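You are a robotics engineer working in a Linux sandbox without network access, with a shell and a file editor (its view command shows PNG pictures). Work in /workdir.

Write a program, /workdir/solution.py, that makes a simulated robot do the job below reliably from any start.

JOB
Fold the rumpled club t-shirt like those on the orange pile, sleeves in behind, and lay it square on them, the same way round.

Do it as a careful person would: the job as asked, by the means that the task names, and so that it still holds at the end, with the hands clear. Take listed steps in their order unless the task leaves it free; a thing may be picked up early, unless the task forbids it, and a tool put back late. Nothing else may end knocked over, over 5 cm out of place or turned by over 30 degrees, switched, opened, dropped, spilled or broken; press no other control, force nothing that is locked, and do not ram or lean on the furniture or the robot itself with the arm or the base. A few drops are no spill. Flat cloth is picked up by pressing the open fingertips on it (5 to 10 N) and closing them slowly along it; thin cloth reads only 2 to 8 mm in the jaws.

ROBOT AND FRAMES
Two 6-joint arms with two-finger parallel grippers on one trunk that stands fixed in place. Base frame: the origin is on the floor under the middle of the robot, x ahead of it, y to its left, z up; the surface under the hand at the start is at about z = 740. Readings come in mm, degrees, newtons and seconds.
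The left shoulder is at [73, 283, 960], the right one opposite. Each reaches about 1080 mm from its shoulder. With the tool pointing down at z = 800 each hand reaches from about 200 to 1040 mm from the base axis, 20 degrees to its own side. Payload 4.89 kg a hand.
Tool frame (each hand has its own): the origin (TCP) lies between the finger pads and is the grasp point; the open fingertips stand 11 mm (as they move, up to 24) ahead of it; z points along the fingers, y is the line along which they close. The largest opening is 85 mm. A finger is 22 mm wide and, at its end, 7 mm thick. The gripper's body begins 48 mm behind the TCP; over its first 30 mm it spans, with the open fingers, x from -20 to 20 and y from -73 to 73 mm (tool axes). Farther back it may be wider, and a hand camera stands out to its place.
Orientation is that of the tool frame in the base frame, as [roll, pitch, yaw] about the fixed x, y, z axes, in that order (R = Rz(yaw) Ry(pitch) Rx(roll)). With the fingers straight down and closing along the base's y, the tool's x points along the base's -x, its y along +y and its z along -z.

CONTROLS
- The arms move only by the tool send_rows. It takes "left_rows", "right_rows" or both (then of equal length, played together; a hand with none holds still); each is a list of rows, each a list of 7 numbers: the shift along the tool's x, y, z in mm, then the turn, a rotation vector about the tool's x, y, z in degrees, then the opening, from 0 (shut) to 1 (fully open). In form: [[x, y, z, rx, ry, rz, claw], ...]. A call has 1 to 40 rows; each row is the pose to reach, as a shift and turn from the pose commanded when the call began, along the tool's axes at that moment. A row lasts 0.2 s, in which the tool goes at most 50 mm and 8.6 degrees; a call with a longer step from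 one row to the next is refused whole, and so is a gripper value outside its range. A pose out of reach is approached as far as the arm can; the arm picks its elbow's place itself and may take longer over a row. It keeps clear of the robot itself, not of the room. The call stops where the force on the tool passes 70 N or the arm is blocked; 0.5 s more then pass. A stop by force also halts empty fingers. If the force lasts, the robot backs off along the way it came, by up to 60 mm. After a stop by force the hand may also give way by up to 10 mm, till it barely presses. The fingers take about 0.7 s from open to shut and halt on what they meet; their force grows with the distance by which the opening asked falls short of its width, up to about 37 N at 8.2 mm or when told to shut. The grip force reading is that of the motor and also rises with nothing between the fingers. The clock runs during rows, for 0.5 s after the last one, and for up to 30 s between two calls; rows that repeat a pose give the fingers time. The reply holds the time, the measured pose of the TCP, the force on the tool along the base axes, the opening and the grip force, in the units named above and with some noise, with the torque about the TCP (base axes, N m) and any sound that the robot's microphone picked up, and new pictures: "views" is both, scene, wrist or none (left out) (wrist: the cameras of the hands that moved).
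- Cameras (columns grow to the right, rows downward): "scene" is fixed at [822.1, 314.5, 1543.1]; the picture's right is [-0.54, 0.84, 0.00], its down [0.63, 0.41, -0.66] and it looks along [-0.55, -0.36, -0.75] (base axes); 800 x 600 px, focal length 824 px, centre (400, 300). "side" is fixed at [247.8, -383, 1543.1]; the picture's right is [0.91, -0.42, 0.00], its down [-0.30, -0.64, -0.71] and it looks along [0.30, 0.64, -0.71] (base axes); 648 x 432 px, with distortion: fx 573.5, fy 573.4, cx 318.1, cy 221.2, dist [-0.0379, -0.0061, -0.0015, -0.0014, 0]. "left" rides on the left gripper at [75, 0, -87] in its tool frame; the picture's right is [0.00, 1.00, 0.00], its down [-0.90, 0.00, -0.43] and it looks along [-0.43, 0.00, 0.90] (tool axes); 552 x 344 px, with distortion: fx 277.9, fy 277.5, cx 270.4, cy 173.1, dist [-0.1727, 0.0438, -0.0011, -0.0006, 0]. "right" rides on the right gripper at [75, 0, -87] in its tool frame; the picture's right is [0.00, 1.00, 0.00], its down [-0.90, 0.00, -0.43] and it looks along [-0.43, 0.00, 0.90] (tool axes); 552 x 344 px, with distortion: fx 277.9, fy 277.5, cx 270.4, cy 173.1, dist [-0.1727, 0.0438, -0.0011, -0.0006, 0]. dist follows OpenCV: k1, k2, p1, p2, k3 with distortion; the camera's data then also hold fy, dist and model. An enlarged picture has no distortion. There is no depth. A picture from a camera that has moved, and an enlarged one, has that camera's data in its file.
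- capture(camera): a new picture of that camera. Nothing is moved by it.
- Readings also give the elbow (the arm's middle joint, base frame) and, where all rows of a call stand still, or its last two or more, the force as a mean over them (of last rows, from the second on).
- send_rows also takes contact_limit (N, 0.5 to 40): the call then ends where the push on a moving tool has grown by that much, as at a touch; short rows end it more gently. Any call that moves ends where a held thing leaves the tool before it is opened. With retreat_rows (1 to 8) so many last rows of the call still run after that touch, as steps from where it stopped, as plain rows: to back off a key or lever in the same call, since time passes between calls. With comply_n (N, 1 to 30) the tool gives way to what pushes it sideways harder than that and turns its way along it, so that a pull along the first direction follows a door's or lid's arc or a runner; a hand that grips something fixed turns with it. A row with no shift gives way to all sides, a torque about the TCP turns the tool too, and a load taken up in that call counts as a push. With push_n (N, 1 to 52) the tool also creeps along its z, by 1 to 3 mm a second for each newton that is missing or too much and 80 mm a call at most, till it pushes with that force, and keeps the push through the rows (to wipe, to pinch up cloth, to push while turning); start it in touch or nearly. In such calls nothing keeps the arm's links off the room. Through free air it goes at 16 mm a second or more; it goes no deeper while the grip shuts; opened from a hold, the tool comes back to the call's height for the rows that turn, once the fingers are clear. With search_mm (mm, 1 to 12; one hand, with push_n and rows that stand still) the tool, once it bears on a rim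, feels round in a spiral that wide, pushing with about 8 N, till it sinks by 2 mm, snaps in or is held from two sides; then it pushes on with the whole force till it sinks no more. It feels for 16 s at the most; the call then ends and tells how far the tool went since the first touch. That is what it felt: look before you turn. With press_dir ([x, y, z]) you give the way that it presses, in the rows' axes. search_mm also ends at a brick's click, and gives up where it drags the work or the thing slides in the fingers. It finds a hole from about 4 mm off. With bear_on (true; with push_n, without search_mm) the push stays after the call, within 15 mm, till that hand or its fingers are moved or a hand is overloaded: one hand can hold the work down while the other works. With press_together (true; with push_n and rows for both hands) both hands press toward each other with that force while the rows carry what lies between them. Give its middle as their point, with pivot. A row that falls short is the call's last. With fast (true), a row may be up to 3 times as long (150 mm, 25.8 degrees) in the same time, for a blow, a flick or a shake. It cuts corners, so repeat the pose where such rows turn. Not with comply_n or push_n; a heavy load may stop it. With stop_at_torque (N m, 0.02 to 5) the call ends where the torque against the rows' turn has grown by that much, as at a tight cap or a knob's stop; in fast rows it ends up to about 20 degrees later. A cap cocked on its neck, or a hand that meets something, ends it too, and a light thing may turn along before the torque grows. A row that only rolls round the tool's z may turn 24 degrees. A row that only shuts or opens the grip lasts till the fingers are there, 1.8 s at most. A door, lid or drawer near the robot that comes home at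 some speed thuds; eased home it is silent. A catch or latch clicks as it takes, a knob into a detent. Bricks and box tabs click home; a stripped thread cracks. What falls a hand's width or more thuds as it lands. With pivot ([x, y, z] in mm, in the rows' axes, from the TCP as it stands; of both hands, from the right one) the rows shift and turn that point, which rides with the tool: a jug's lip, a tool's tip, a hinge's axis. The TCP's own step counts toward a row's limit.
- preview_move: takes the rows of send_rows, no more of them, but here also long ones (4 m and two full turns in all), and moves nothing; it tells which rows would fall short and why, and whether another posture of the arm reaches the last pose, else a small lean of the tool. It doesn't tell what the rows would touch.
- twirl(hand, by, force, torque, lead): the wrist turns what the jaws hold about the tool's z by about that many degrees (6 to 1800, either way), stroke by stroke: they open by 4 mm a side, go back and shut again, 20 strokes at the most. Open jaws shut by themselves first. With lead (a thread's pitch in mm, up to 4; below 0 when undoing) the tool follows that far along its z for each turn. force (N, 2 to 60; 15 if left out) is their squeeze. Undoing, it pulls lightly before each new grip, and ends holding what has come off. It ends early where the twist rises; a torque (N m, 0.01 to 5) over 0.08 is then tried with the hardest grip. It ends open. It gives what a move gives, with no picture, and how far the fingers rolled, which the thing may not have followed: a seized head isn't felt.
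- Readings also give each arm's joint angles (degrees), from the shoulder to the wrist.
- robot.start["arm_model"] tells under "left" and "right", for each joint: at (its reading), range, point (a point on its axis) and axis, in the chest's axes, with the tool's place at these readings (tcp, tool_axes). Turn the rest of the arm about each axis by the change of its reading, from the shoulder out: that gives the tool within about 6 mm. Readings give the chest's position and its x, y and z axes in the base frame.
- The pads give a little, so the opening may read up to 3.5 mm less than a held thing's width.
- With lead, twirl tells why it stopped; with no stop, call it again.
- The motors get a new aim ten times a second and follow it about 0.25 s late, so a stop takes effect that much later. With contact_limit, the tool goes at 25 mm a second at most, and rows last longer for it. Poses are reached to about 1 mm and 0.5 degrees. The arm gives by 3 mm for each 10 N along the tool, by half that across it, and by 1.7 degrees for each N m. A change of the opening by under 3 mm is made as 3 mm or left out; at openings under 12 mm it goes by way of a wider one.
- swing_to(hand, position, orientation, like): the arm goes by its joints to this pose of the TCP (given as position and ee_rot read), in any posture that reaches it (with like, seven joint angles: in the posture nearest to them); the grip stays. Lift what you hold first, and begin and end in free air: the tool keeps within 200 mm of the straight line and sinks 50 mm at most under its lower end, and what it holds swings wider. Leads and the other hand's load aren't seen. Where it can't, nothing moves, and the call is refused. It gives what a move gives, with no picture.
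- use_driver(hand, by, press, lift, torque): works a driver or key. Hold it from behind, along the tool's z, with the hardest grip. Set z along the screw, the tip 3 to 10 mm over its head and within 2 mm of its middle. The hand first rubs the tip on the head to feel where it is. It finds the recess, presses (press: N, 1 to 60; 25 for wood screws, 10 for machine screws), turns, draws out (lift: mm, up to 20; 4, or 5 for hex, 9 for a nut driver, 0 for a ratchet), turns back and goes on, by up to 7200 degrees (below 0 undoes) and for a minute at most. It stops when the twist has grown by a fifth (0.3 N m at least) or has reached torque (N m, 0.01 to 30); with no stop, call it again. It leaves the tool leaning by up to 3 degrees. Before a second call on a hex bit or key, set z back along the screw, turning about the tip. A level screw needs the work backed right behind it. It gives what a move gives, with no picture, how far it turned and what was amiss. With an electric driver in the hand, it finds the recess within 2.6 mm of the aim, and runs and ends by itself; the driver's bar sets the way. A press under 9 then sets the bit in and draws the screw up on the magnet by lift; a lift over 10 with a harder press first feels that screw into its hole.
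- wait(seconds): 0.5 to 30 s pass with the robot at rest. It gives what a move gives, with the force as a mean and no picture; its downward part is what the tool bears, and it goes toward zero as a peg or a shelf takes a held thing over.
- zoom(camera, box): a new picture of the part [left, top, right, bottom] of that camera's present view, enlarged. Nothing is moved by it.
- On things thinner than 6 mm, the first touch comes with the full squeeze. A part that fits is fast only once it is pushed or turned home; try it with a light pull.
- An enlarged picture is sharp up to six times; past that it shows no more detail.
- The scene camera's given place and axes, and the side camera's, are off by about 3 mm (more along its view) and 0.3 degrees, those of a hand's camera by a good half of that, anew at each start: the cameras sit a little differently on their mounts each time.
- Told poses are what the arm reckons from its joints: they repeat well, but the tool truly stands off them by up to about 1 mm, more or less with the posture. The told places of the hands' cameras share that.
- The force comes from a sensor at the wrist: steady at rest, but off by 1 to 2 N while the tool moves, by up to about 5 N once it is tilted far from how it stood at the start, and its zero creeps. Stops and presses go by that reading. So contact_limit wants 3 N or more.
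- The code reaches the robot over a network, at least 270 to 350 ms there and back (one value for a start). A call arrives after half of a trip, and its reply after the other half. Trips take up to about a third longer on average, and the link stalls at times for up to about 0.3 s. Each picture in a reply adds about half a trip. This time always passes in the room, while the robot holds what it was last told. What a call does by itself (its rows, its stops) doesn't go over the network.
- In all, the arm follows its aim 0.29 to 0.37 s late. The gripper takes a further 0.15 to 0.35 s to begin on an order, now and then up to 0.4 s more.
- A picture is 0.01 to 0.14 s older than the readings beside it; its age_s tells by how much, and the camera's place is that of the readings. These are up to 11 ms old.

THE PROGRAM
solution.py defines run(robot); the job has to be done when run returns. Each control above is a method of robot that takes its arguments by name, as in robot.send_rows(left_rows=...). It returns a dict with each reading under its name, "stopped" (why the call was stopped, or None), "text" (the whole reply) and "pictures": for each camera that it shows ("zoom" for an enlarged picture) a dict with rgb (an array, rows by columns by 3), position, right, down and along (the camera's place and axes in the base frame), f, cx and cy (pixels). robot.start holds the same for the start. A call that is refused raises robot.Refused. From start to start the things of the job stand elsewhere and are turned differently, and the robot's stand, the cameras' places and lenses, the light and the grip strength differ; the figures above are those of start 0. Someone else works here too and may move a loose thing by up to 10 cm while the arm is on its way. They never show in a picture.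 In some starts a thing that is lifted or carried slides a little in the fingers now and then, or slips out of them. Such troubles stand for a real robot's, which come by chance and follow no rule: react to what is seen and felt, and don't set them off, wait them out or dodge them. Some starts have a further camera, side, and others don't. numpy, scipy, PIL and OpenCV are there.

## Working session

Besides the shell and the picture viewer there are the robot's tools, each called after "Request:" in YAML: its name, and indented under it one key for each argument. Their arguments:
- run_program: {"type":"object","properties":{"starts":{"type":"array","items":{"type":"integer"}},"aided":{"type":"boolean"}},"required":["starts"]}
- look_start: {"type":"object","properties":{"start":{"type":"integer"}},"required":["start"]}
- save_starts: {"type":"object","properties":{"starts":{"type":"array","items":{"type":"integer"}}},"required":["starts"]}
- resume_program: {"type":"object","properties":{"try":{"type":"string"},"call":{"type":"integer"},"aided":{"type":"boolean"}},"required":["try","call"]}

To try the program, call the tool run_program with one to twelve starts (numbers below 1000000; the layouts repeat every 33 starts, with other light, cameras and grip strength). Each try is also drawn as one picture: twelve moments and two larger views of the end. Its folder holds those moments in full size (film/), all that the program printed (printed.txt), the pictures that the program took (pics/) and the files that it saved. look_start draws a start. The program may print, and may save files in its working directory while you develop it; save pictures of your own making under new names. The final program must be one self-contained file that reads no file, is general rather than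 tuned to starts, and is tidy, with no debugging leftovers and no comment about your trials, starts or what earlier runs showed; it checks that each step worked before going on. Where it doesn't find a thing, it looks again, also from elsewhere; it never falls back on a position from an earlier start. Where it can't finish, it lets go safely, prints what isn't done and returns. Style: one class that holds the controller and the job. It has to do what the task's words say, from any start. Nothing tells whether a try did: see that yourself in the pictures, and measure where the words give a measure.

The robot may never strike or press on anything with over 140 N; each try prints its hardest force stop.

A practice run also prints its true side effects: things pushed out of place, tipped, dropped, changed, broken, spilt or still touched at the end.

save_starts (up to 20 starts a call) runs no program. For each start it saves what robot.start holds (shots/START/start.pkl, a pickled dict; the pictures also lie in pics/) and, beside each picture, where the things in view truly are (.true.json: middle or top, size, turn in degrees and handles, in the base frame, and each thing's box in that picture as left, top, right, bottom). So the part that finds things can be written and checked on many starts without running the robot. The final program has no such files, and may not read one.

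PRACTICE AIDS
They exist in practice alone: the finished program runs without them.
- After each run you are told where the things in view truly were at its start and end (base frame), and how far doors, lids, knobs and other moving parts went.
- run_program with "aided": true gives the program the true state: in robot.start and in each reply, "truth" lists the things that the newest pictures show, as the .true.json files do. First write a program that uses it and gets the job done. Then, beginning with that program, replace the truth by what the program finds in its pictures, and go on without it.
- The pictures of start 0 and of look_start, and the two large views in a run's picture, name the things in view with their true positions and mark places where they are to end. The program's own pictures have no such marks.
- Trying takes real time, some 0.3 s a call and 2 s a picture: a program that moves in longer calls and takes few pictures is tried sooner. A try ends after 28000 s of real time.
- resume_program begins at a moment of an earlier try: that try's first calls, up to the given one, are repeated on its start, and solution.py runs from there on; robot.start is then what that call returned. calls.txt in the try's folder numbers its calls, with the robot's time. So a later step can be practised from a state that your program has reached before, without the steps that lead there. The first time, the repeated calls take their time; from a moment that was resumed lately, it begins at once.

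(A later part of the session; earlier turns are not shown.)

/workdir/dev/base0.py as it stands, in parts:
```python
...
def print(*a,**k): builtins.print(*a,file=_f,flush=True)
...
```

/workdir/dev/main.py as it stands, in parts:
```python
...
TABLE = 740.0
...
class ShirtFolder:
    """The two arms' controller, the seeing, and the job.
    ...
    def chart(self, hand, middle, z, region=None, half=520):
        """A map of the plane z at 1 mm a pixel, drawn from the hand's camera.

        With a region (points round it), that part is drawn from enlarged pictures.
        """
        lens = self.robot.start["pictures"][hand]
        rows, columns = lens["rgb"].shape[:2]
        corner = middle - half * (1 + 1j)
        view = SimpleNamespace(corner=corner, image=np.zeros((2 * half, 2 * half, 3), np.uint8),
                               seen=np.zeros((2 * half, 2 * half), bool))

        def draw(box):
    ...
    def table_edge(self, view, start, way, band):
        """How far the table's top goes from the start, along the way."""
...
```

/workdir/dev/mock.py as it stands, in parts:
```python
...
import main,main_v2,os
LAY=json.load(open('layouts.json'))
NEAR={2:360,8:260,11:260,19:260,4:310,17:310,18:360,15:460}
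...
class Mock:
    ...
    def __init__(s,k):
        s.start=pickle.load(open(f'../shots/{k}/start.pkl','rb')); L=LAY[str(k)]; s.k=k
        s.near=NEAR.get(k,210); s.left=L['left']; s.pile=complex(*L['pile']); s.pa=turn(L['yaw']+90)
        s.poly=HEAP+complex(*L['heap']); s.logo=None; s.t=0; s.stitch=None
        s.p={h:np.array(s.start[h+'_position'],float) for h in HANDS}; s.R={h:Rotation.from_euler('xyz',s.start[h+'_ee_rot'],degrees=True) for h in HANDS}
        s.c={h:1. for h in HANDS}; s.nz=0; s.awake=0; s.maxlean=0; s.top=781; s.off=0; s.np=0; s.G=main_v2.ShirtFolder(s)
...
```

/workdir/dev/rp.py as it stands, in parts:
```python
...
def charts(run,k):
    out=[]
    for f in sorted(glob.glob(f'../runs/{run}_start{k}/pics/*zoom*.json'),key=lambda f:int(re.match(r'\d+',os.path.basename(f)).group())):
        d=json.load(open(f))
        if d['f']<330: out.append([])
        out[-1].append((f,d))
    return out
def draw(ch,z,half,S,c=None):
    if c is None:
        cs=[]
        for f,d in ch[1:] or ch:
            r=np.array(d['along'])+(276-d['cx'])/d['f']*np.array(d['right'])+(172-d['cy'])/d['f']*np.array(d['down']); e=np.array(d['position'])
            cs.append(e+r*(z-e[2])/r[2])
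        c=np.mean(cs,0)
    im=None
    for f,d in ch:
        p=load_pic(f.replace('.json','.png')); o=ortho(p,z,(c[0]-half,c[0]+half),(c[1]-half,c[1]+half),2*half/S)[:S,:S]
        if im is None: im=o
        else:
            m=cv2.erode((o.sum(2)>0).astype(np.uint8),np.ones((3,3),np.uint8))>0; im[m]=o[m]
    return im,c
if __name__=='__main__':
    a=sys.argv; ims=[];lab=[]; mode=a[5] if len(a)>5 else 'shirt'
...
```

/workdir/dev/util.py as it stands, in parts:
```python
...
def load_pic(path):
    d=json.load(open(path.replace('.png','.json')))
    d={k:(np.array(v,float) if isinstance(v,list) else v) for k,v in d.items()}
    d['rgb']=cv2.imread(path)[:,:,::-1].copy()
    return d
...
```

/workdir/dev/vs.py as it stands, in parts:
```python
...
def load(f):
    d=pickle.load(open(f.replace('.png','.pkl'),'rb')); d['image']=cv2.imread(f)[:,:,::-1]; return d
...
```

View /workdir/pics/b.png

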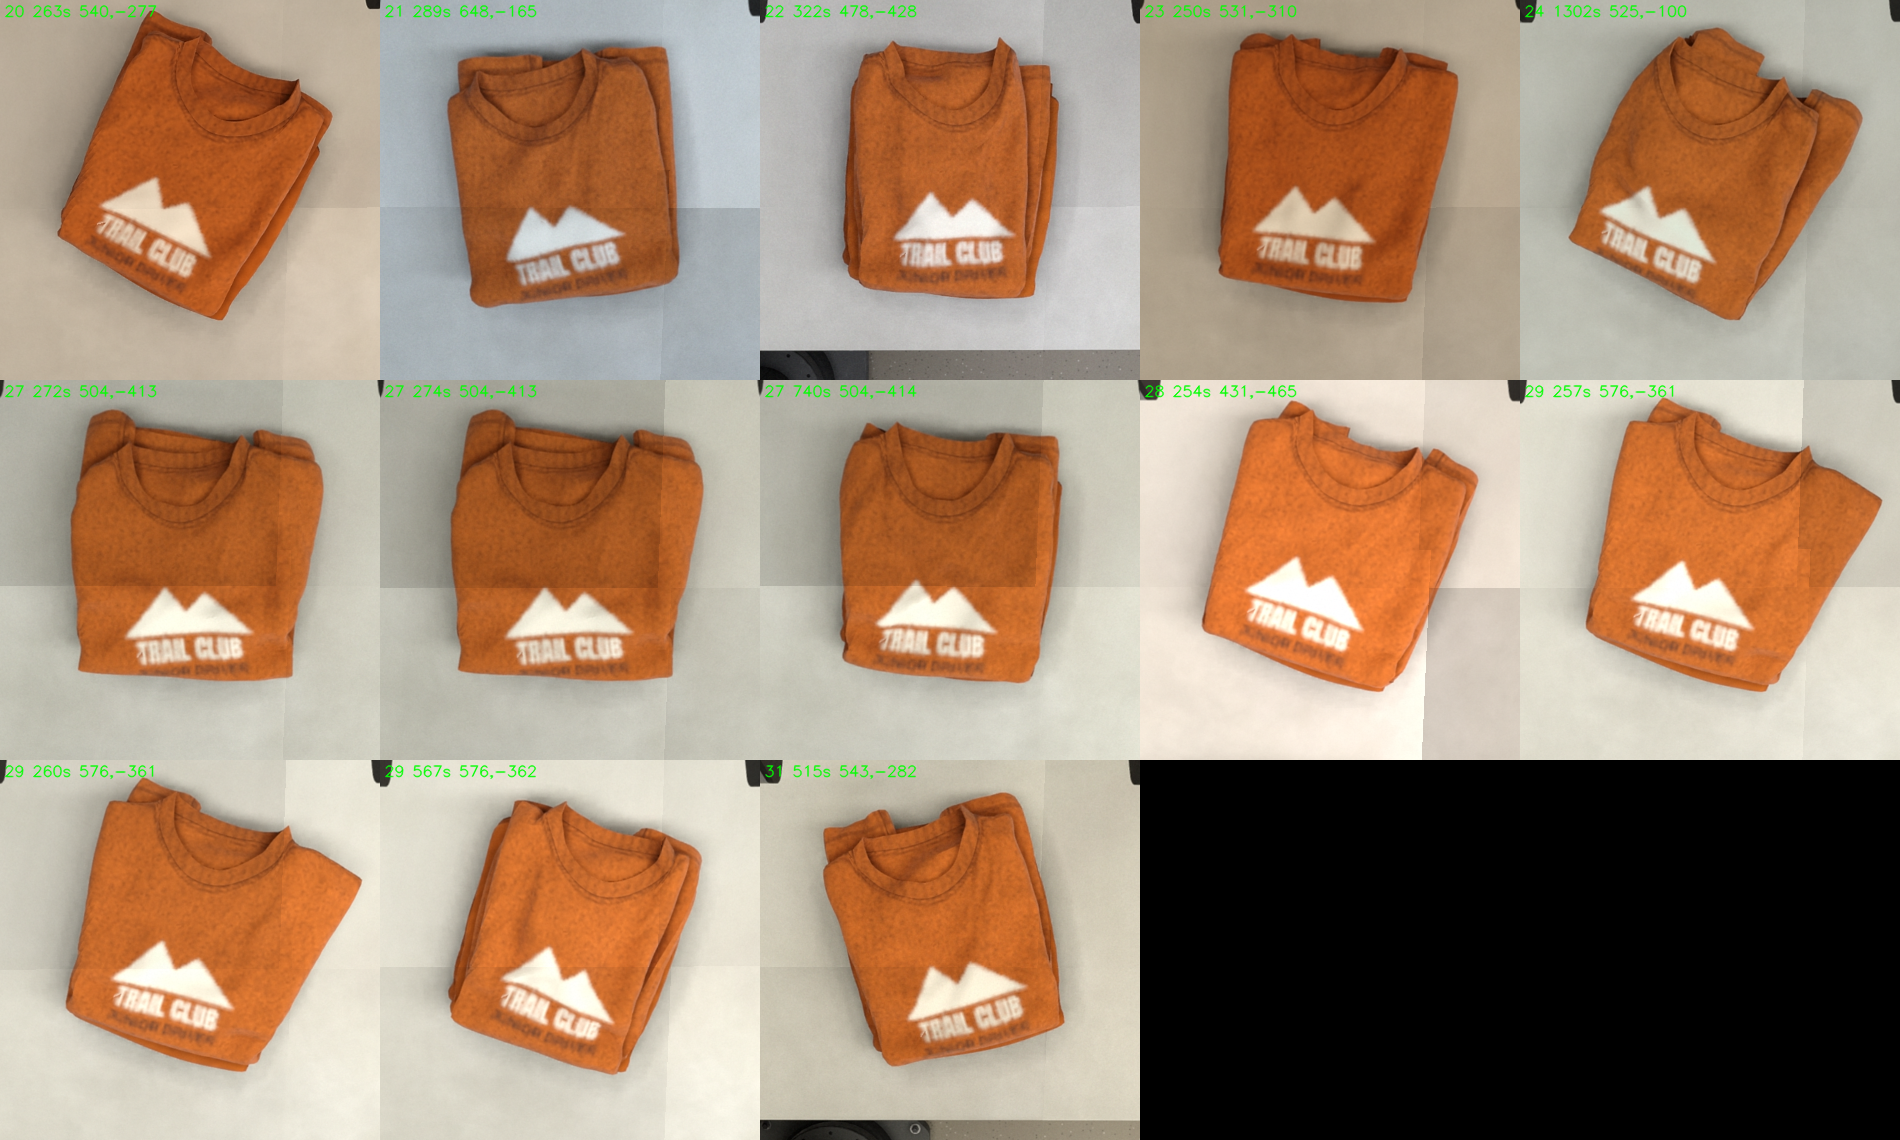

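View /workdir/pics/a.png

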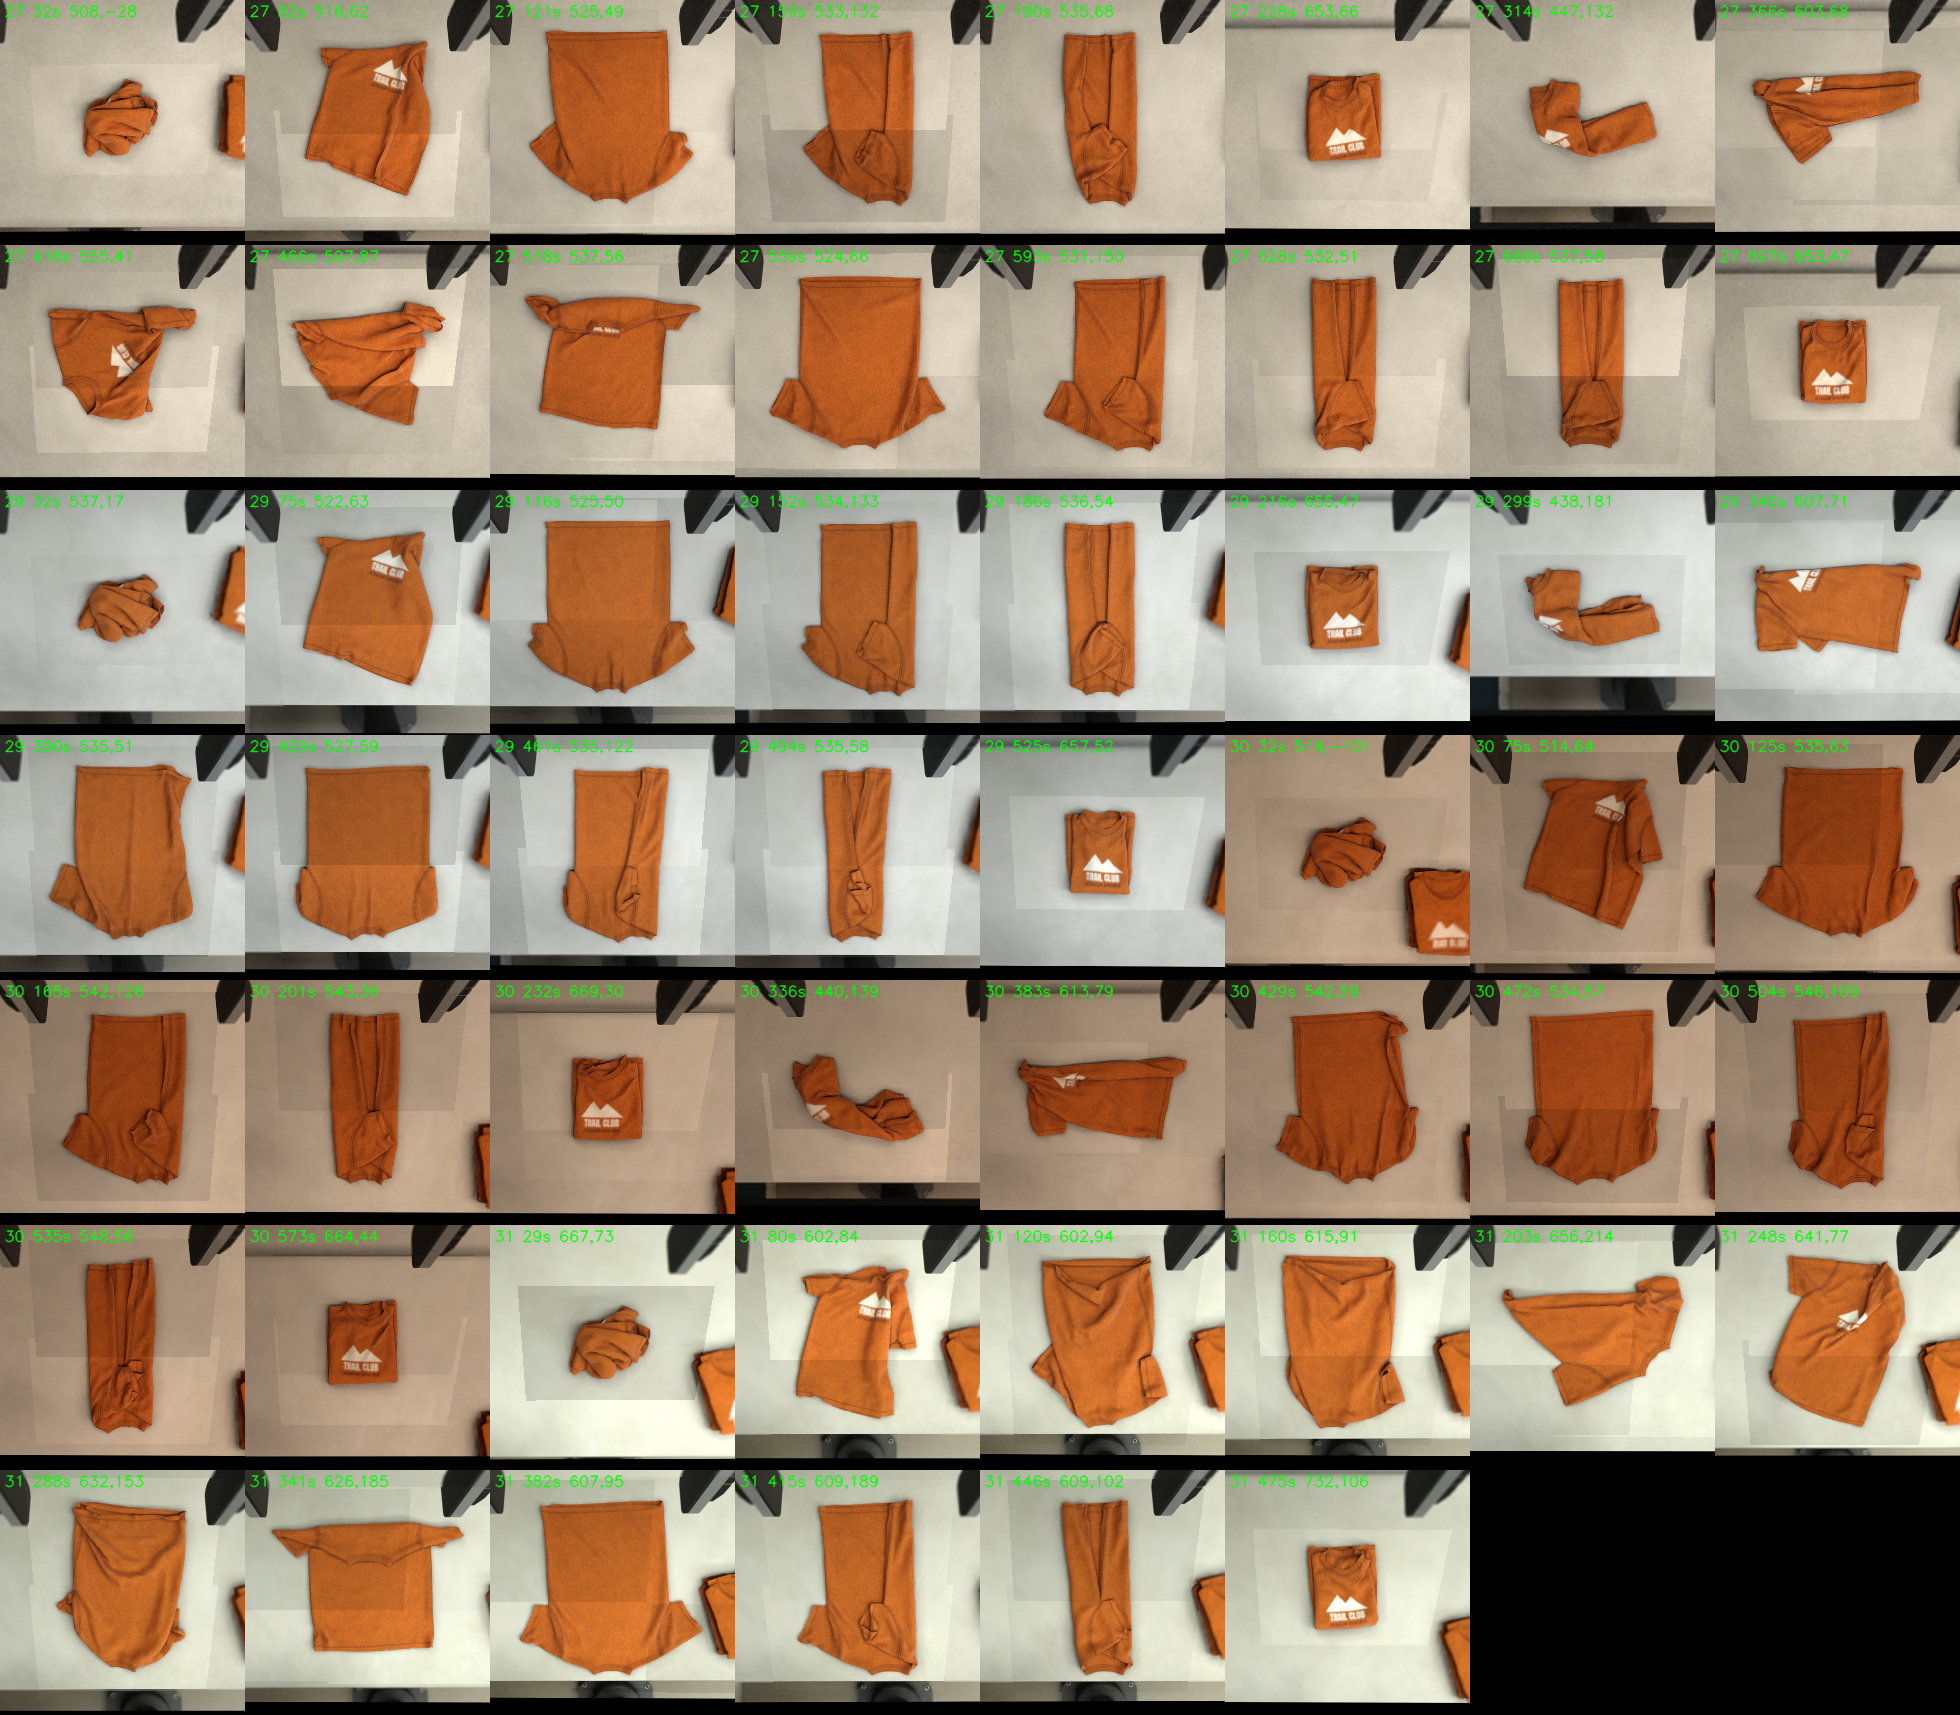

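```bash
cd /workdir/dev; cat > rp2.py <<'E'
import sys
from rp import charts
from util import *
from main import *
P={20:(549,-280,-117,518,93),21:(658,-165,-85,640,163),22:(492,-428,-95,545,-90),23:(540,-308,-98,497,-5),24:(535,-96,-118,510,255),25:(602,-418,-99,606,-46),26:(654,-513,-98,628,-105),27:(516,-412,-96,519,-19),28:(445,-462,-109,532,-25),29:(590,-359,-107,553,19),30:(362,-372,-89,526,-86),31:(554,-277,-76,681,86)}
class R:
    def __init__(s,k): s.start=pickle.load(open(f'../shots/{k}/start.pkl','rb')); s.q=[]
    def zoom(s,**k): return {'pictures':{'zoom':load_pic(s.q.pop(0).replace('.json','.png'))}}
def view_of(F,ch,mid,z,half=520):
    v=None
    for f,d in ch:
        F.robot.q=[f]; w=F.chart('left',mid,z,None,half)
        if v is None: v=w
        else: v.image[w.seen]=w.image[w.seen]; v.seen|=w.seen
    red,green,blue=cv2.split(cv2.GaussianBlur(v.image.astype(np.float32),(0,0),1)); v.orange=(blue<0.45*red)&(green<0.72*red)&(red>30)
    return v
def centre(ch,z):
    cs=[]
    for f,d in ch[1:]:
        r=np.array(d['along'])+(276-d['cx'])/d['f']*np.array(d['right'])+(172-d['cy'])/d['f']*np.array(d['down']); e=np.array(d['position'])
        cs.append(e+r*(z-e[2])/r[2])
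    return complex(*np.mean(cs,0)[:2])
if __name__=='__main__':
  L=json.load(open('layouts.json'))
  for k,p in P.items():
    F=ShirtFolder(R(k)); chs=charts('020',k); heap=complex(*p[3:]); band=np.arange(-200,200,8.)
    v=view_of(F,chs[5],heap,TABLE,800); near=heap.real-F.table_edge(v,heap,-1,band); st=complex(near+230,heap.imag); left=st.imag+F.table_edge(v,st,1j,band)
    st=complex(near+420,heap.imag); far=st.real+F.table_edge(view_of(F,chs[6],st,TABLE,800),st,1,band)
    print(k,[len(c) for c in chs[:8]],round(near),round(left),round(far))
    L[str(k)]=dict(near=float(near),left=float(left),far=float(far),pile=p[:2],yaw=p[2],heap=p[3:])
  json.dump(L,open('layouts.json','w'))
E
python3 rp2.py; sed -i "s/s.near=NEAR.get(k,210)/s.near=NEAR.get(k,210) if k<20 else L['near']/" mock.py; for k in 20 21 22 23 24 25 26 27 28 29 30 31; do (timeout 500 python3 mock.py $k > m_$k.txt 2>&1 &) ; done; sleep 45; tail -qn1 m_2?.txt m_3?.txt | cut -c1-260; cat m_25.txt | head -20
```

```text
20 [1, 1, 5, 5, 5, 1, 1, 5] 260 699 980
21 [1, 1, 5, 5, 5, 1, 1, 5] 313 748 1030
22 [1, 1, 5, 5, 5, 1, 1, 5] 308 552 1031
23 [1, 1, 5, 5, 5, 1, 1, 5] 203 652 926
24 [1, 1, 5, 5, 5, 1, 1, 5] 210 846 930
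25 [1, 1, 5, 5, 5, 1, 1, 5] 261 593 981
26 [1, 1, 5, 5, 5, 1, 1, 5] 313 543 1033
27 [1, 1, 5, 5, 5, 1, 1, 5] 207 650 927
28 [1, 1, 5, 5, 5, 1, 1, 5] 208 548 928
29 [1, 1, 5, 5, 5, 1, 1, 5] 256 601 979
30 [1, 1, 5, 5, 5, 1, 1, 5] 208 547 931
31 [1, 1, 5, 5, 5, 1, 1, 5] 351 746 1074
20 place (300+156j) t 254 previews 62 lean 30 ['toss 730', 'hem 787', 'flap lr 3', 'flap l 3', 'flap l 3', 'half 666', 'stack']
21 place (347+215j) t 282 previews 65 lean 30 ['toss 777', 'hem 834', 'flap l 3', 'flap l 3', 'flap l 3', 'flap l 3', 'half 694', 'stack']
22 place (339+60j) t 256 previews 63 lean 35 ['toss 769', 'hem 826', 'flap lr 3', 'flap l 3', 'flap l 3', 'half 706', 'stack']
23 place (300+121j) t 229 previews 54 lean 30 ['toss 730', 'hem 787', 'flap lr 3', 'flap lr 3', 'half 666', 'stack']
24 place (300+346j) t 286 previews 66 lean 35 ['toss 730', 'hem 787', 'flap l 3', 'flap l 3', 'flap l 3', 'flap l 3', 'half 566', 'stack']
25 place (300+60j) t 225 previews 54 lean 30 ['toss 730', 'hem 787', 'flap lr 3', 'flap lr 3', 'half 666', 'TROUBLE a hand cannot reach its goal', 'TROUBLE a hand cannot reach its goal']
26 place (346+60j) t 278 previews 68 lean 30 ['toss 776', 'hem 833', 'flap l 3', 'flap l 3', 'flap l 3', 'flap l 3', 'half 712', 'TROUBLE a hand cannot reach its goal', 'TROUBLE a hand cannot reach its goal']
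27 place (300+60j) t 230 previews 54 lean 30 ['toss 730', 'hem 787', 'flap lr 3', 'flap lr 3', 'half 666', 'stack']
28 place (300+60j) t 232 previews 54 lean 35 ['toss 730', 'hem 787', 'flap lr 3', 'flap lr 3', 'half 666', 'stack']
29 place (300+60j) t 230 previews 54 lean 35 ['toss 730', 'hem 787', 'flap lr 3', 'flap lr 3', 'half 666', 'stack']
30 place (300+60j) t 233 previews 59 lean 35 ['toss 730', 'hem 787', 'flap lr 3', 'flap lr 3', 'half 666', 'stack']
31 place (384+121j) t 255 previews 64 lean 35 ['toss 814', 'hem 871', 'flap lr 3', 'flap l 3', 'flap l 3', 'half 750', 'stack']
Trying again: a hand cannot reach its goal.
Trying again: a hand cannot reach its goal.
Traceback (most recent call last):
  File "/workdir/dev/main.py", line 970, in stack
    self.move(self.abreast(peel + 3 * [over_pile(hang / 2 + 18, hang + 30)], half, yaws), 35)
    ~~~~~~~~~^^^^^^^^^^^^^^^^^^^^^^^^^^^^^^^^^^^^^^^^^^^^^^^^^^^^^^^^^^^^^^^^^^^^^^^^^^^^^^^^
  File "/workdir/dev/main.py", line 223, in move
    raise RuntimeError("a hand cannot reach its goal")
RuntimeError: a hand cannot reach its goal

25 place (300+60j) t 225 previews 54 lean 30 ['toss 730', 'hem 787', 'flap lr 3', 'flap lr 3', 'half 666', 'TROUBLE a hand cannot reach its goal', 'TROUBLE a hand cannot reach its goal']
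```

```bash
cd /workdir/dev; ls; wc -l main.py; sed -n 1,380p main.py
```

```text
arms.py
base0.py
build.sh
devtail.py
e1.py
e2.py
e3.py
e4.py
e5.py
e6.py
e7.py
ev.sh
fit.py
fit2.py
fit3.py
fit4.py
fr.py
layouts.json
m0.txt
m1.py
m1.txt
m2.txt
m_0.txt
m_10.txt
m_15.txt
m_20.txt
m_21.txt
m_22.txt
m_23.txt
m_24.txt
m_25.txt
m_26.txt
m_27.txt
m_28.txt
m_29.txt
m_30.txt
m_31.txt
m_5.txt
main.py
main_v1.py
main_v2.py
main_v3.py
main_v4.py
main_v5.py
main_v6.py
main_v7.py
meas.py
mkvar.py
mock.py
pr.py
probe.pkl
probe.py
probe2.py
probe3.py
probe4.py
rp.py
rp2.py
show.py
stereo.py
t1.py
t10.py
t11.py
t12.py
t13.py
t2.py
t3.py
t4.py
t5.py
t6.py
t7.py
t8.py
t9.py
t_hem.py
tab.py
util.py
var.py
vs.py
1093 main.py
"""Folds the rumpled t-shirt like those on the pile and lays it square on them.

Points and directions on the table are complex numbers, x + iy, in mm. A pose
is the array [x, y, z of the shut fingertips, yaw, lean x, lean y, opening]; the
lean is the way, and the angle in degrees, by which the hand is off the vertical.
"""
from contextlib import suppress
from itertools import islice, permutations, product
from types import SimpleNamespace

import cv2
import numpy as np
from scipy.ndimage import gaussian_filter1d, map_coordinates, maximum_filter1d
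from scipy.spatial.transform import Rotation

HANDS = {"left": 1, "right": -1}
POINTING_DOWN = Rotation.from_euler("y", 180, degrees=True)
TABLE = 740.0
TRAVEL = 870.0           # height at which empty hands pass over everything
HANG = 1320.0            # height at which the shirt hangs clear of the table
OPEN = 85.0
TIP = 24.0               # TCP to the shut fingertips
WRIST = 266.0            # shut fingertips to the wrist
WRIST_ASIDE, WRIST_AHEAD = 134.0, 100.0
WRIST_TURN = 165.0
ARM_RANGE = (105.0, 798.0)
MOST_LEAN = 35.0
HEM, LENGTH, SPAN = 335.0, 487.0, 540.0   # the shirt when it lies flat
HEM_TAPER = 2.0          # the folds lie this far inside the pile's edges, as they ease out later
SHOULDER_TAPERS = (25.0, 20.0)            # the same at the shoulder, for the first fold and the second
TIME_LIMIT = 2000.0


def turn(degrees):
    return np.exp(1j * np.radians(degrees))


def heading(direction):
    return np.degrees(np.angle(direction))


def unit(direction):
    return direction / abs(direction)


def make_pose(point, z, yaw, lean=0j, opening=0.0):
    return np.array([point.real, point.imag, z, yaw, lean.real, lean.imag, opening])


def point_of(pose):
    return pose[..., 0] + 1j * pose[..., 1]


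def lean_of(pose):
    return pose[..., 4] + 1j * pose[..., 5]


class ShirtFolder:
    """The two arms' controller, the seeing, and the job.

    A step that goes wrong raises RuntimeError; the job then puts the cloth down,
    looks at it afresh and goes on from whatever state it is in.
    """

    def __init__(self, robot):
        self.robot = robot
        self.reading = robot.start
        chest = np.array(robot.start["chest position"], float)
        self.shoulder = {h: chest + robot.start["arm_model"][h]["point"][0] for h in HANDS}
        self.opening = {h: min(OPEN, robot.start[h + "_width"]) for h in HANDS}
        self.empty_width = dict.fromkeys(HANDS, 0.0)
        self.rng = np.random.default_rng(0)
        self.lead, self.aid = HANDS     # the hand on the shirt's side, the hand on the pile's side
        self.pile = None
        self.pile_top = TABLE + 40
        self.pile_bare = False          # whether the last look showed the pile whole, with nothing on it
        self.near_edge = None
        self.far_wall = self.side_wall = np.inf
        self.whereabouts = None         # middle of the shirt, as last seen or laid
        self.frame = None               # hem's middle and way to the collar, once it lay flat
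        self.last_held = []             # where the hands last set the cloth down
        self.tries = dict.fromkeys(("toss", "hem", "flap", "bite", "stack"), 0)
        self.troubles = 0               # steps in a row that went wrong

    # ------------------------------------------------------------------ arms

    @staticmethod
    def tool(poses):
        """TCP positions and rotations of an array of poses."""
        zero = np.zeros(len(poses))
        rotation = (Rotation.from_rotvec(np.c_[-poses[:, 5], poses[:, 4], zero], degrees=True)
                    * Rotation.from_rotvec(np.c_[zero, zero, poses[:, 3]], degrees=True) * POINTING_DOWN)
        return poses[:, :3] - rotation.apply([0, 0, TIP]), rotation

    def from_base(self, hand, point):
        return point - complex(*self.shoulder[hand][:2])

    def arm_heading(self, hand, point):
        return heading(self.wrist(hand, point, 0, 0j)[0])

    def wrist_yaw(self, hand, point, yaw):
        """The yaw, give or take whole turns, that the wrist can take at this point."""
        ahead = self.arm_heading(hand, point)
        return ahead + heading(turn(yaw - ahead))

    def pose(self, hand):
        """The hand's pose as it is read."""
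        rotation = Rotation.from_euler("xyz", self.reading[hand + "_ee_rot"], degrees=True)
        up = rotation.apply([0, 0, -1])
        tip = np.array(self.reading[hand + "_position"]) - TIP * up
        lean = turn(heading(complex(*up[:2]))) * np.degrees(np.arccos(min(up[2], 1.0)))
        upright = Rotation.from_rotvec([lean.imag, -lean.real, 0], degrees=True) * rotation
        yaw = (upright * POINTING_DOWN.inv()).as_rotvec(degrees=True)[2]
        point = point_of(tip)
        return make_pose(point, tip[2], self.wrist_yaw(hand, point, yaw), lean, self.opening[hand])

    def wrist(self, hand, point, z, lean):
        """The heading of the arm's plane, and the forearm's end in that plane as out + i up."""
        angle = np.radians(abs(lean))
        up = np.sin(angle) * turn(heading(lean))
        flange = self.from_base(hand, point) + WRIST * up
        out = np.sqrt(np.maximum(abs(flange) ** 2 - WRIST_ASIDE ** 2, 0))
        plane = flange / (out - 1j * HANDS[hand] * WRIST_ASIDE)
        tilt = np.arctan2((up * plane.conj()).real, np.cos(angle))
        height = z - self.shoulder[hand][2] + WRIST * np.cos(angle)
        return plane, out + 1j * height - WRIST_AHEAD * np.exp(-1j * tilt)

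    def leaned(self, hand, poses, way=None, slack=0.0):
        """The poses, each with the least added lean that brings it in reach; else None."""
        poses = np.array(poses, float, ndmin=2)
        point = point_of(poses)[:, None]
        extra = np.array(sorted(np.arange(-90, 90.5, 0.5), key=abs))
        lean = lean_of(poses)[:, None] + extra * (unit(self.from_base(hand, point)) if way is None else way)
        lean *= MOST_LEAN / np.maximum(abs(lean), MOST_LEAN)
        wrist = self.wrist(hand, point, poses[:, 2:3], lean)[1]
        side = HANDS[self.lead]
        foremost = point.real + np.maximum(50, 70 + WRIST * np.radians(lean.real))
        outermost = side * point.imag + np.maximum(110, 70 + WRIST * np.radians(side * lean.imag))
        miss = np.max([ARM_RANGE[0] - wrist.real, 170 - abs(wrist), abs(wrist) - ARM_RANGE[1],
                       foremost - self.far_wall, outermost - self.side_wall], axis=0).clip(0)
        if miss.min(axis=1).max() > slack:
            return None
        lean = lean[np.arange(len(poses)), miss.argmin(axis=1)]
        ahead = self.arm_heading(hand, point[:, 0])
        poses[:, 3:6] = np.c_[poses[:, 3].clip(ahead - WRIST_TURN, ahead + WRIST_TURN), lean.real, lean.imag]
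        return poses

    def reaches(self, paths, lean=MOST_LEAN):
        """Whether each hand gets to all poses of its path with no more than this lean."""
        reached = [self.leaned(hand, path) for hand, path in paths.items()]
        return all(poses is not None and abs(lean_of(poses)).max() < lean + 0.1 for poses in reached)

    def rows_along(self, paths, step=46.0, swing=7.8):
        """One pose a row for each hand, along straight legs through the paths' poses; None if out of reach."""
        last = {hand: self.pose(hand) for hand in paths}
        rows = {hand: [last[hand]] for hand in paths}
        for goals in zip(*paths.values()):
            legs, cost = {}, np.full(40, 1e-6)
            for hand, goal in zip(paths, goals):
                leg = self.leaned(hand, np.linspace(last[hand], goal, 41)[1:], slack=10)
                if leg is None:
                    return None
                last[hand], legs[hand] = goal, np.vstack([rows[hand][-1], leg])
                position, rotation = self.tool(legs[hand])
                cost = np.max([cost, np.linalg.norm(np.diff(position, axis=0), axis=1) / step,
                               np.degrees((rotation[:-1].inv() * rotation[1:]).magnitude()) / swing], axis=0)
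            spent = np.r_[0, np.cumsum(cost)]
            marks = np.linspace(0, spent[-1], int(np.ceil(spent[-1])) + 1)[1:]
            for hand, leg in legs.items():
                rows[hand].extend(np.transpose([np.interp(marks, spent, column) for column in leg.T]))
        return {hand: np.array(poses[1:]) for hand, poses in rows.items()}

    def as_call(self, rows):
        """Poses as the robot takes them: shifts and turns along the tools' present axes."""
        call = {}
        for hand, poses in rows.items():
            position, rotation = self.tool(poses)
            origin, axes = self.tool(self.pose(hand)[None])
            back = axes[0].inv()
            turns = (back * rotation).as_rotvec(degrees=True)
            for before, now in zip(turns, turns[1:]):
                if np.linalg.norm(now - before) > 180:      # keep on the same way past half a turn
                    now *= 1 - 360 / np.linalg.norm(now)
            claw = np.clip(poses[:, 6] / OPEN, 0, 1)
            call[hand + "_rows"] = np.c_[back.apply(position - origin), turns, claw].tolist()
        return call

    def preview(self, rows):
        """What the robot says it would make of the rows."""
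        count = len(next(iter(rows.values())))
        picks = np.linspace(count - 1, 0, min(count, 40))[::-1].round().astype(int)
        return self.robot.preview_move(**self.as_call({hand: poses[picks] for hand, poses in rows.items()}))["text"]

    def can_follow(self, paths):
        """Whether the hands can go through their paths from where they are, clear of each other."""
        rows = self.reaches(paths) and self.rows_along(paths)
        return bool(rows) and "fall short" not in self.preview(rows)

    def play(self, rows, **options):
        """Sends poses as rows and checks that the hands got there, or to the touch that was asked for."""
        for first in range(0, len(next(iter(rows.values()))), 40):
            part = {hand: np.array(poses[first:first + 40]) for hand, poses in rows.items()}
            try:
                self.reading = self.robot.send_rows(**self.as_call(part), **options)
            except (RuntimeError, self.robot.Refused):
                self.reading = self.robot.wait(seconds=0.5)     # a call that breaks off may still have moved the arms
            self.opening.update({hand: poses[-1, 6] for hand, poses in part.items()})
            stopped = self.reading.get("stopped")
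            if stopped and "as much as was asked" in stopped:
                return
            if stopped:
                raise RuntimeError(stopped)
            for hand, poses in part.items():
                if np.linalg.norm(self.pose(hand)[:3] - poses[-1, :3]) > (40 if "push_n" in options else 16):
                    raise RuntimeError(f"the {hand} hand fell short")

    def move(self, paths, step=46.0, **options):
        """Moves the hands together, each through its list of poses, leaning apart if the arms would meet."""
        for splay in (0, 10, 20, 32):
            splayed = {hand: path + make_pose(0j, 0, 0, 1j * HANDS[hand] * splay) for hand, path in paths.items()}
            rows = self.rows_along(splayed, step, 22.0 if options.get("fast") else 7.8)
            if rows is None:
                raise RuntimeError("a hand cannot reach its goal")
            if "other arm" not in self.preview(rows):
                self.play(rows, **options)
                return
        raise RuntimeError("the arms would meet")

    def shifted(self, hand, shift=0j, rise=0.0, opening=None):
        pose = self.pose(hand)
        pose[:3] += shift.real, shift.imag, rise
        if opening is not None:
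            pose[6] = opening
        return pose

    # ----------------------------------------------------------------- grips

    def thickness(self, hand):
        return self.reading[hand + "_width"] - self.empty_width[hand]

    def holds(self, hand):
        return self.opening[hand] == 0 and 0.3 < self.thickness(hand) < 20

    def check_hold(self, hands):
        for hand in hands:
            if not self.holds(hand):
                raise RuntimeError(f"the {hand} hand holds no cloth")

    @staticmethod
    def grip(spot, sweep, width=40.0, lean=None, surface=TABLE):
        """A pinch: one finger stands at the spot, the other sweeps the cloth up to it.

        A surface above the table is the highest that the cloth may lie; the fingers feel for it from there.
        """
        return SimpleNamespace(spot=spot, sweep=sweep, width=width, surface=surface,
                               lean=-3 * sweep if lean is None else lean)

    def hand_fits(self, pose):
        """Whether fingers, knuckles and camera keep clear of the pile and the wall."""
        position, rotation = self.tool(pose[None])
        finger = pose[6] / 2
        sections = (11, 0, finger + 8, 18), (14, 0, finger + 24, -20), (20, 0, 73, -48), (20, 80, 25, -65)
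        parts = position + rotation[0].apply([[x * wide + ahead, y * across, z] for x in (-1, 1) for y in (-1, 1)
                                              for wide, ahead, across, z in sections])
        low = (point_of(parts[parts[:, 2] < self.pile_top + 12]) - self.pile.middle) / self.pile.axis
        on_pile = (abs(low.real) < self.pile.length / 2 + 20) & (abs(low.imag) < self.pile.width / 2 + 20)
        return parts[:, 0].max() < self.far_wall - 10 and (pose[2] > self.pile_top - 5 or not on_pile.any())

    def stance(self, hand, grip, camera_way=None):
        """The pose with the open fingertips pressed on the grip's place; None if there is none."""
        if camera_way is None:
            camera_way = -1 + 0.6j * HANDS[hand]
        ahead = self.arm_heading(hand, grip.spot)
        yaws = [self.wrist_yaw(hand, grip.spot, heading(grip.sweep) + quarter) for quarter in (90, -90)]
        yaw = min((y for y in yaws if abs(y - ahead) < WRIST_TURN - 10), key=lambda y: (turn(y) / camera_way).real)
        pose = make_pose(grip.spot - grip.sweep * grip.width / 2, grip.surface, yaw, grip.lean, grip.width)
        poses = self.leaned(hand, [pose, pose + make_pose(grip.sweep * grip.width / 2, 25, 0)], 1j * grip.sweep)
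        if poses is None:
            return None
        pose[4:6] = max(poses[:, 4:6], key=np.linalg.norm)
        rotation = self.tool(pose[None])[1][0]
        finger = 57.15 * np.sqrt(1 - (grip.width / 114.3 - 0.092) ** 2) - 32.4 - TIP
        tips = rotation.apply([[x, y * (grip.width / 2 + 7), finger] for x in (-11, 11) for y in (-1, 1)])
        pose[2] -= tips[:, 2].min() + 1
        return pose if self.hand_fits(pose) else None

    def stances(self, grips):
        """A stance for each hand, with the cameras turned apart; None if a hand has none."""
        middle = np.mean([grip.spot for grip in grips.values()])
        apart = len(grips) == 2 and abs(grips["left"].spot - middle) < 160
        stances = {hand: self.stance(hand, grip, grip.spot - middle if apart else None)
                   for hand, grip in grips.items()}
        return None if any(stance is None for stance in stances.values()) else stances

    def descents(self, stances, heights=(TRAVEL - TABLE, 0)):
        """Paths down to the stances, by way of these heights above them; an idle hand keeps aside."""
        return {hand: [self.drawn_in(hand, stances[hand] + make_pose(0j, height, 0)) if hand in stances
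                       else self.parked(hand) for height in heights] for hand in HANDS}

    def can_pinch(self, grips):
        stances = self.stances(grips)
        return stances is not None and self.can_follow(self.descents(stances))

    def pinch(self, grips):
        """Pinches the cloth up with one hand or both."""
        stances = self.stances(grips)
        if stances is None:
            raise RuntimeError("the cloth is out of reach")
        rise = max(grip.surface for grip in grips.values()) - TABLE
        self.move(self.descents(stances, [TRAVEL - TABLE]))
        self.move(self.descents(stances, [55]))
        self.play(self.rows_along({hand: path for hand, path in self.descents(stances, [28, 10, -rise]).items()
                                   if hand in grips}), contact_limit=8 if rise else 14)
        if any(self.pose(hand)[2] > stances[hand][2] + 20 for hand in grips):
            raise RuntimeError("a finger came down on something")
        closing = {}
        for hand, grip in grips.items():
            widths = np.r_[np.linspace(grip.width, 12, int(grip.width / 6))[1:], 0, 0, 0]
            ways = np.minimum(np.arange(len(widths)) * 6.0, grip.width) / 2
            closing[hand] = [self.shifted(hand, grip.sweep * way, 0, width) for way, width in zip(ways, widths)]
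        self.play(closing, push_n=6)
        loose = [hand for hand in grips if self.reading[hand + "_gripper_force"] < 12]
        if loose:
            self.play({hand: [self.shifted(hand, opening=3.2), self.shifted(hand, opening=0)] for hand in loose})
        self.check_hold(grips)

    def let_go(self, ways, opening=32.0):
        """Opens the hands and lifts each off, brushing the freed edge along its way."""
        self.last_held = [point_of(self.pose(hand)) for hand in ways]
        self.play({hand: [self.shifted(hand, 0j, 3, opening)] * 4 for hand in ways})
        paths = {}
        for hand, way in ways.items():
            off = self.drawn_in(hand, self.shifted(hand, 35 * way, 40))
            paths[hand] = [off, self.drawn_in(hand, make_pose(point_of(off), max(TRAVEL, off[2]), off[3], 0j, opening))]
        self.move(paths)

    def drawn_in(self, hand, pose):
        """The pose, shifted toward the hand's parking place as far as reach demands."""
        for point in np.linspace(point_of(pose), point_of(self.parked(hand)), 100):
            pose = make_pose(point, pose[2], pose[3], lean_of(pose), pose[6])
            if self.reaches({hand: [pose]}):
                break
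        return pose

    def parked(self, hand):
        return make_pose(complex(*self.shoulder[hand][:2]) + 380, 1050, 0, 0j, OPEN)

    # ---------------------------------------------------------------- seeing

    def viewpoint(self, hand, target, height):
        """A pose from which the hand's camera looks down on the target, or toward it."""
        for point in np.linspace(target, point_of(self.parked(hand)), 30):
            lean = 14 - np.degrees(np.arctan((target - point).real / (height + 100 - TABLE)))
            pose = make_pose(point + 30, height, 0, complex(lean), OPEN)
            reached = self.leaned(hand, pose)
            if reached is not None and abs(lean_of(reached[0]) - lean) < 1:
                break
        return pose

    def chart(self, hand, middle, z, region=None, half=520):
        """A map of the plane z at 1 mm a pixel, drawn from the hand's camera.

        With a region (points round it), that part is drawn from enlarged pictures.
        """
        lens = self.robot.start["pictures"][hand]
        rows, columns = lens["rgb"].shape[:2]
        corner = middle - half * (1 + 1j)
        view = SimpleNamespace(corner=corner, image=np.zeros((2 * half, 2 * half, 3), np.uint8),
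                               seen=np.zeros((2 * half, 2 * half), bool))

        def draw(box):
            picture = self.robot.zoom(camera=hand, box=[int(v) for v in box])["pictures"]["zoom"]
            axes = np.array([picture["right"], picture["down"], picture["along"]], float)
            view.eye = np.array(picture["position"], float)
            plane = np.c_[[0, 1, 0], [1, 0, 0], np.array([corner.real, corner.imag, z]) - view.eye]
            to_picture = np.array([[picture["f"], 0, picture["cx"]], [0, picture["f"], picture["cy"]], [0, 0, 1]])
            down, across = np.indices(picture["rgb"].shape[:2])
            down, across = (down - picture["cy"]) / picture["f"], (across - picture["cx"]) / picture["f"]
            past_fingers = ((down < 0.1) | (abs(across) < 0.32)) & (down < 0.5)
            layers = cv2.warpPerspective(np.dstack([picture["rgb"], 255 * past_fingers]).astype(np.uint8),
```

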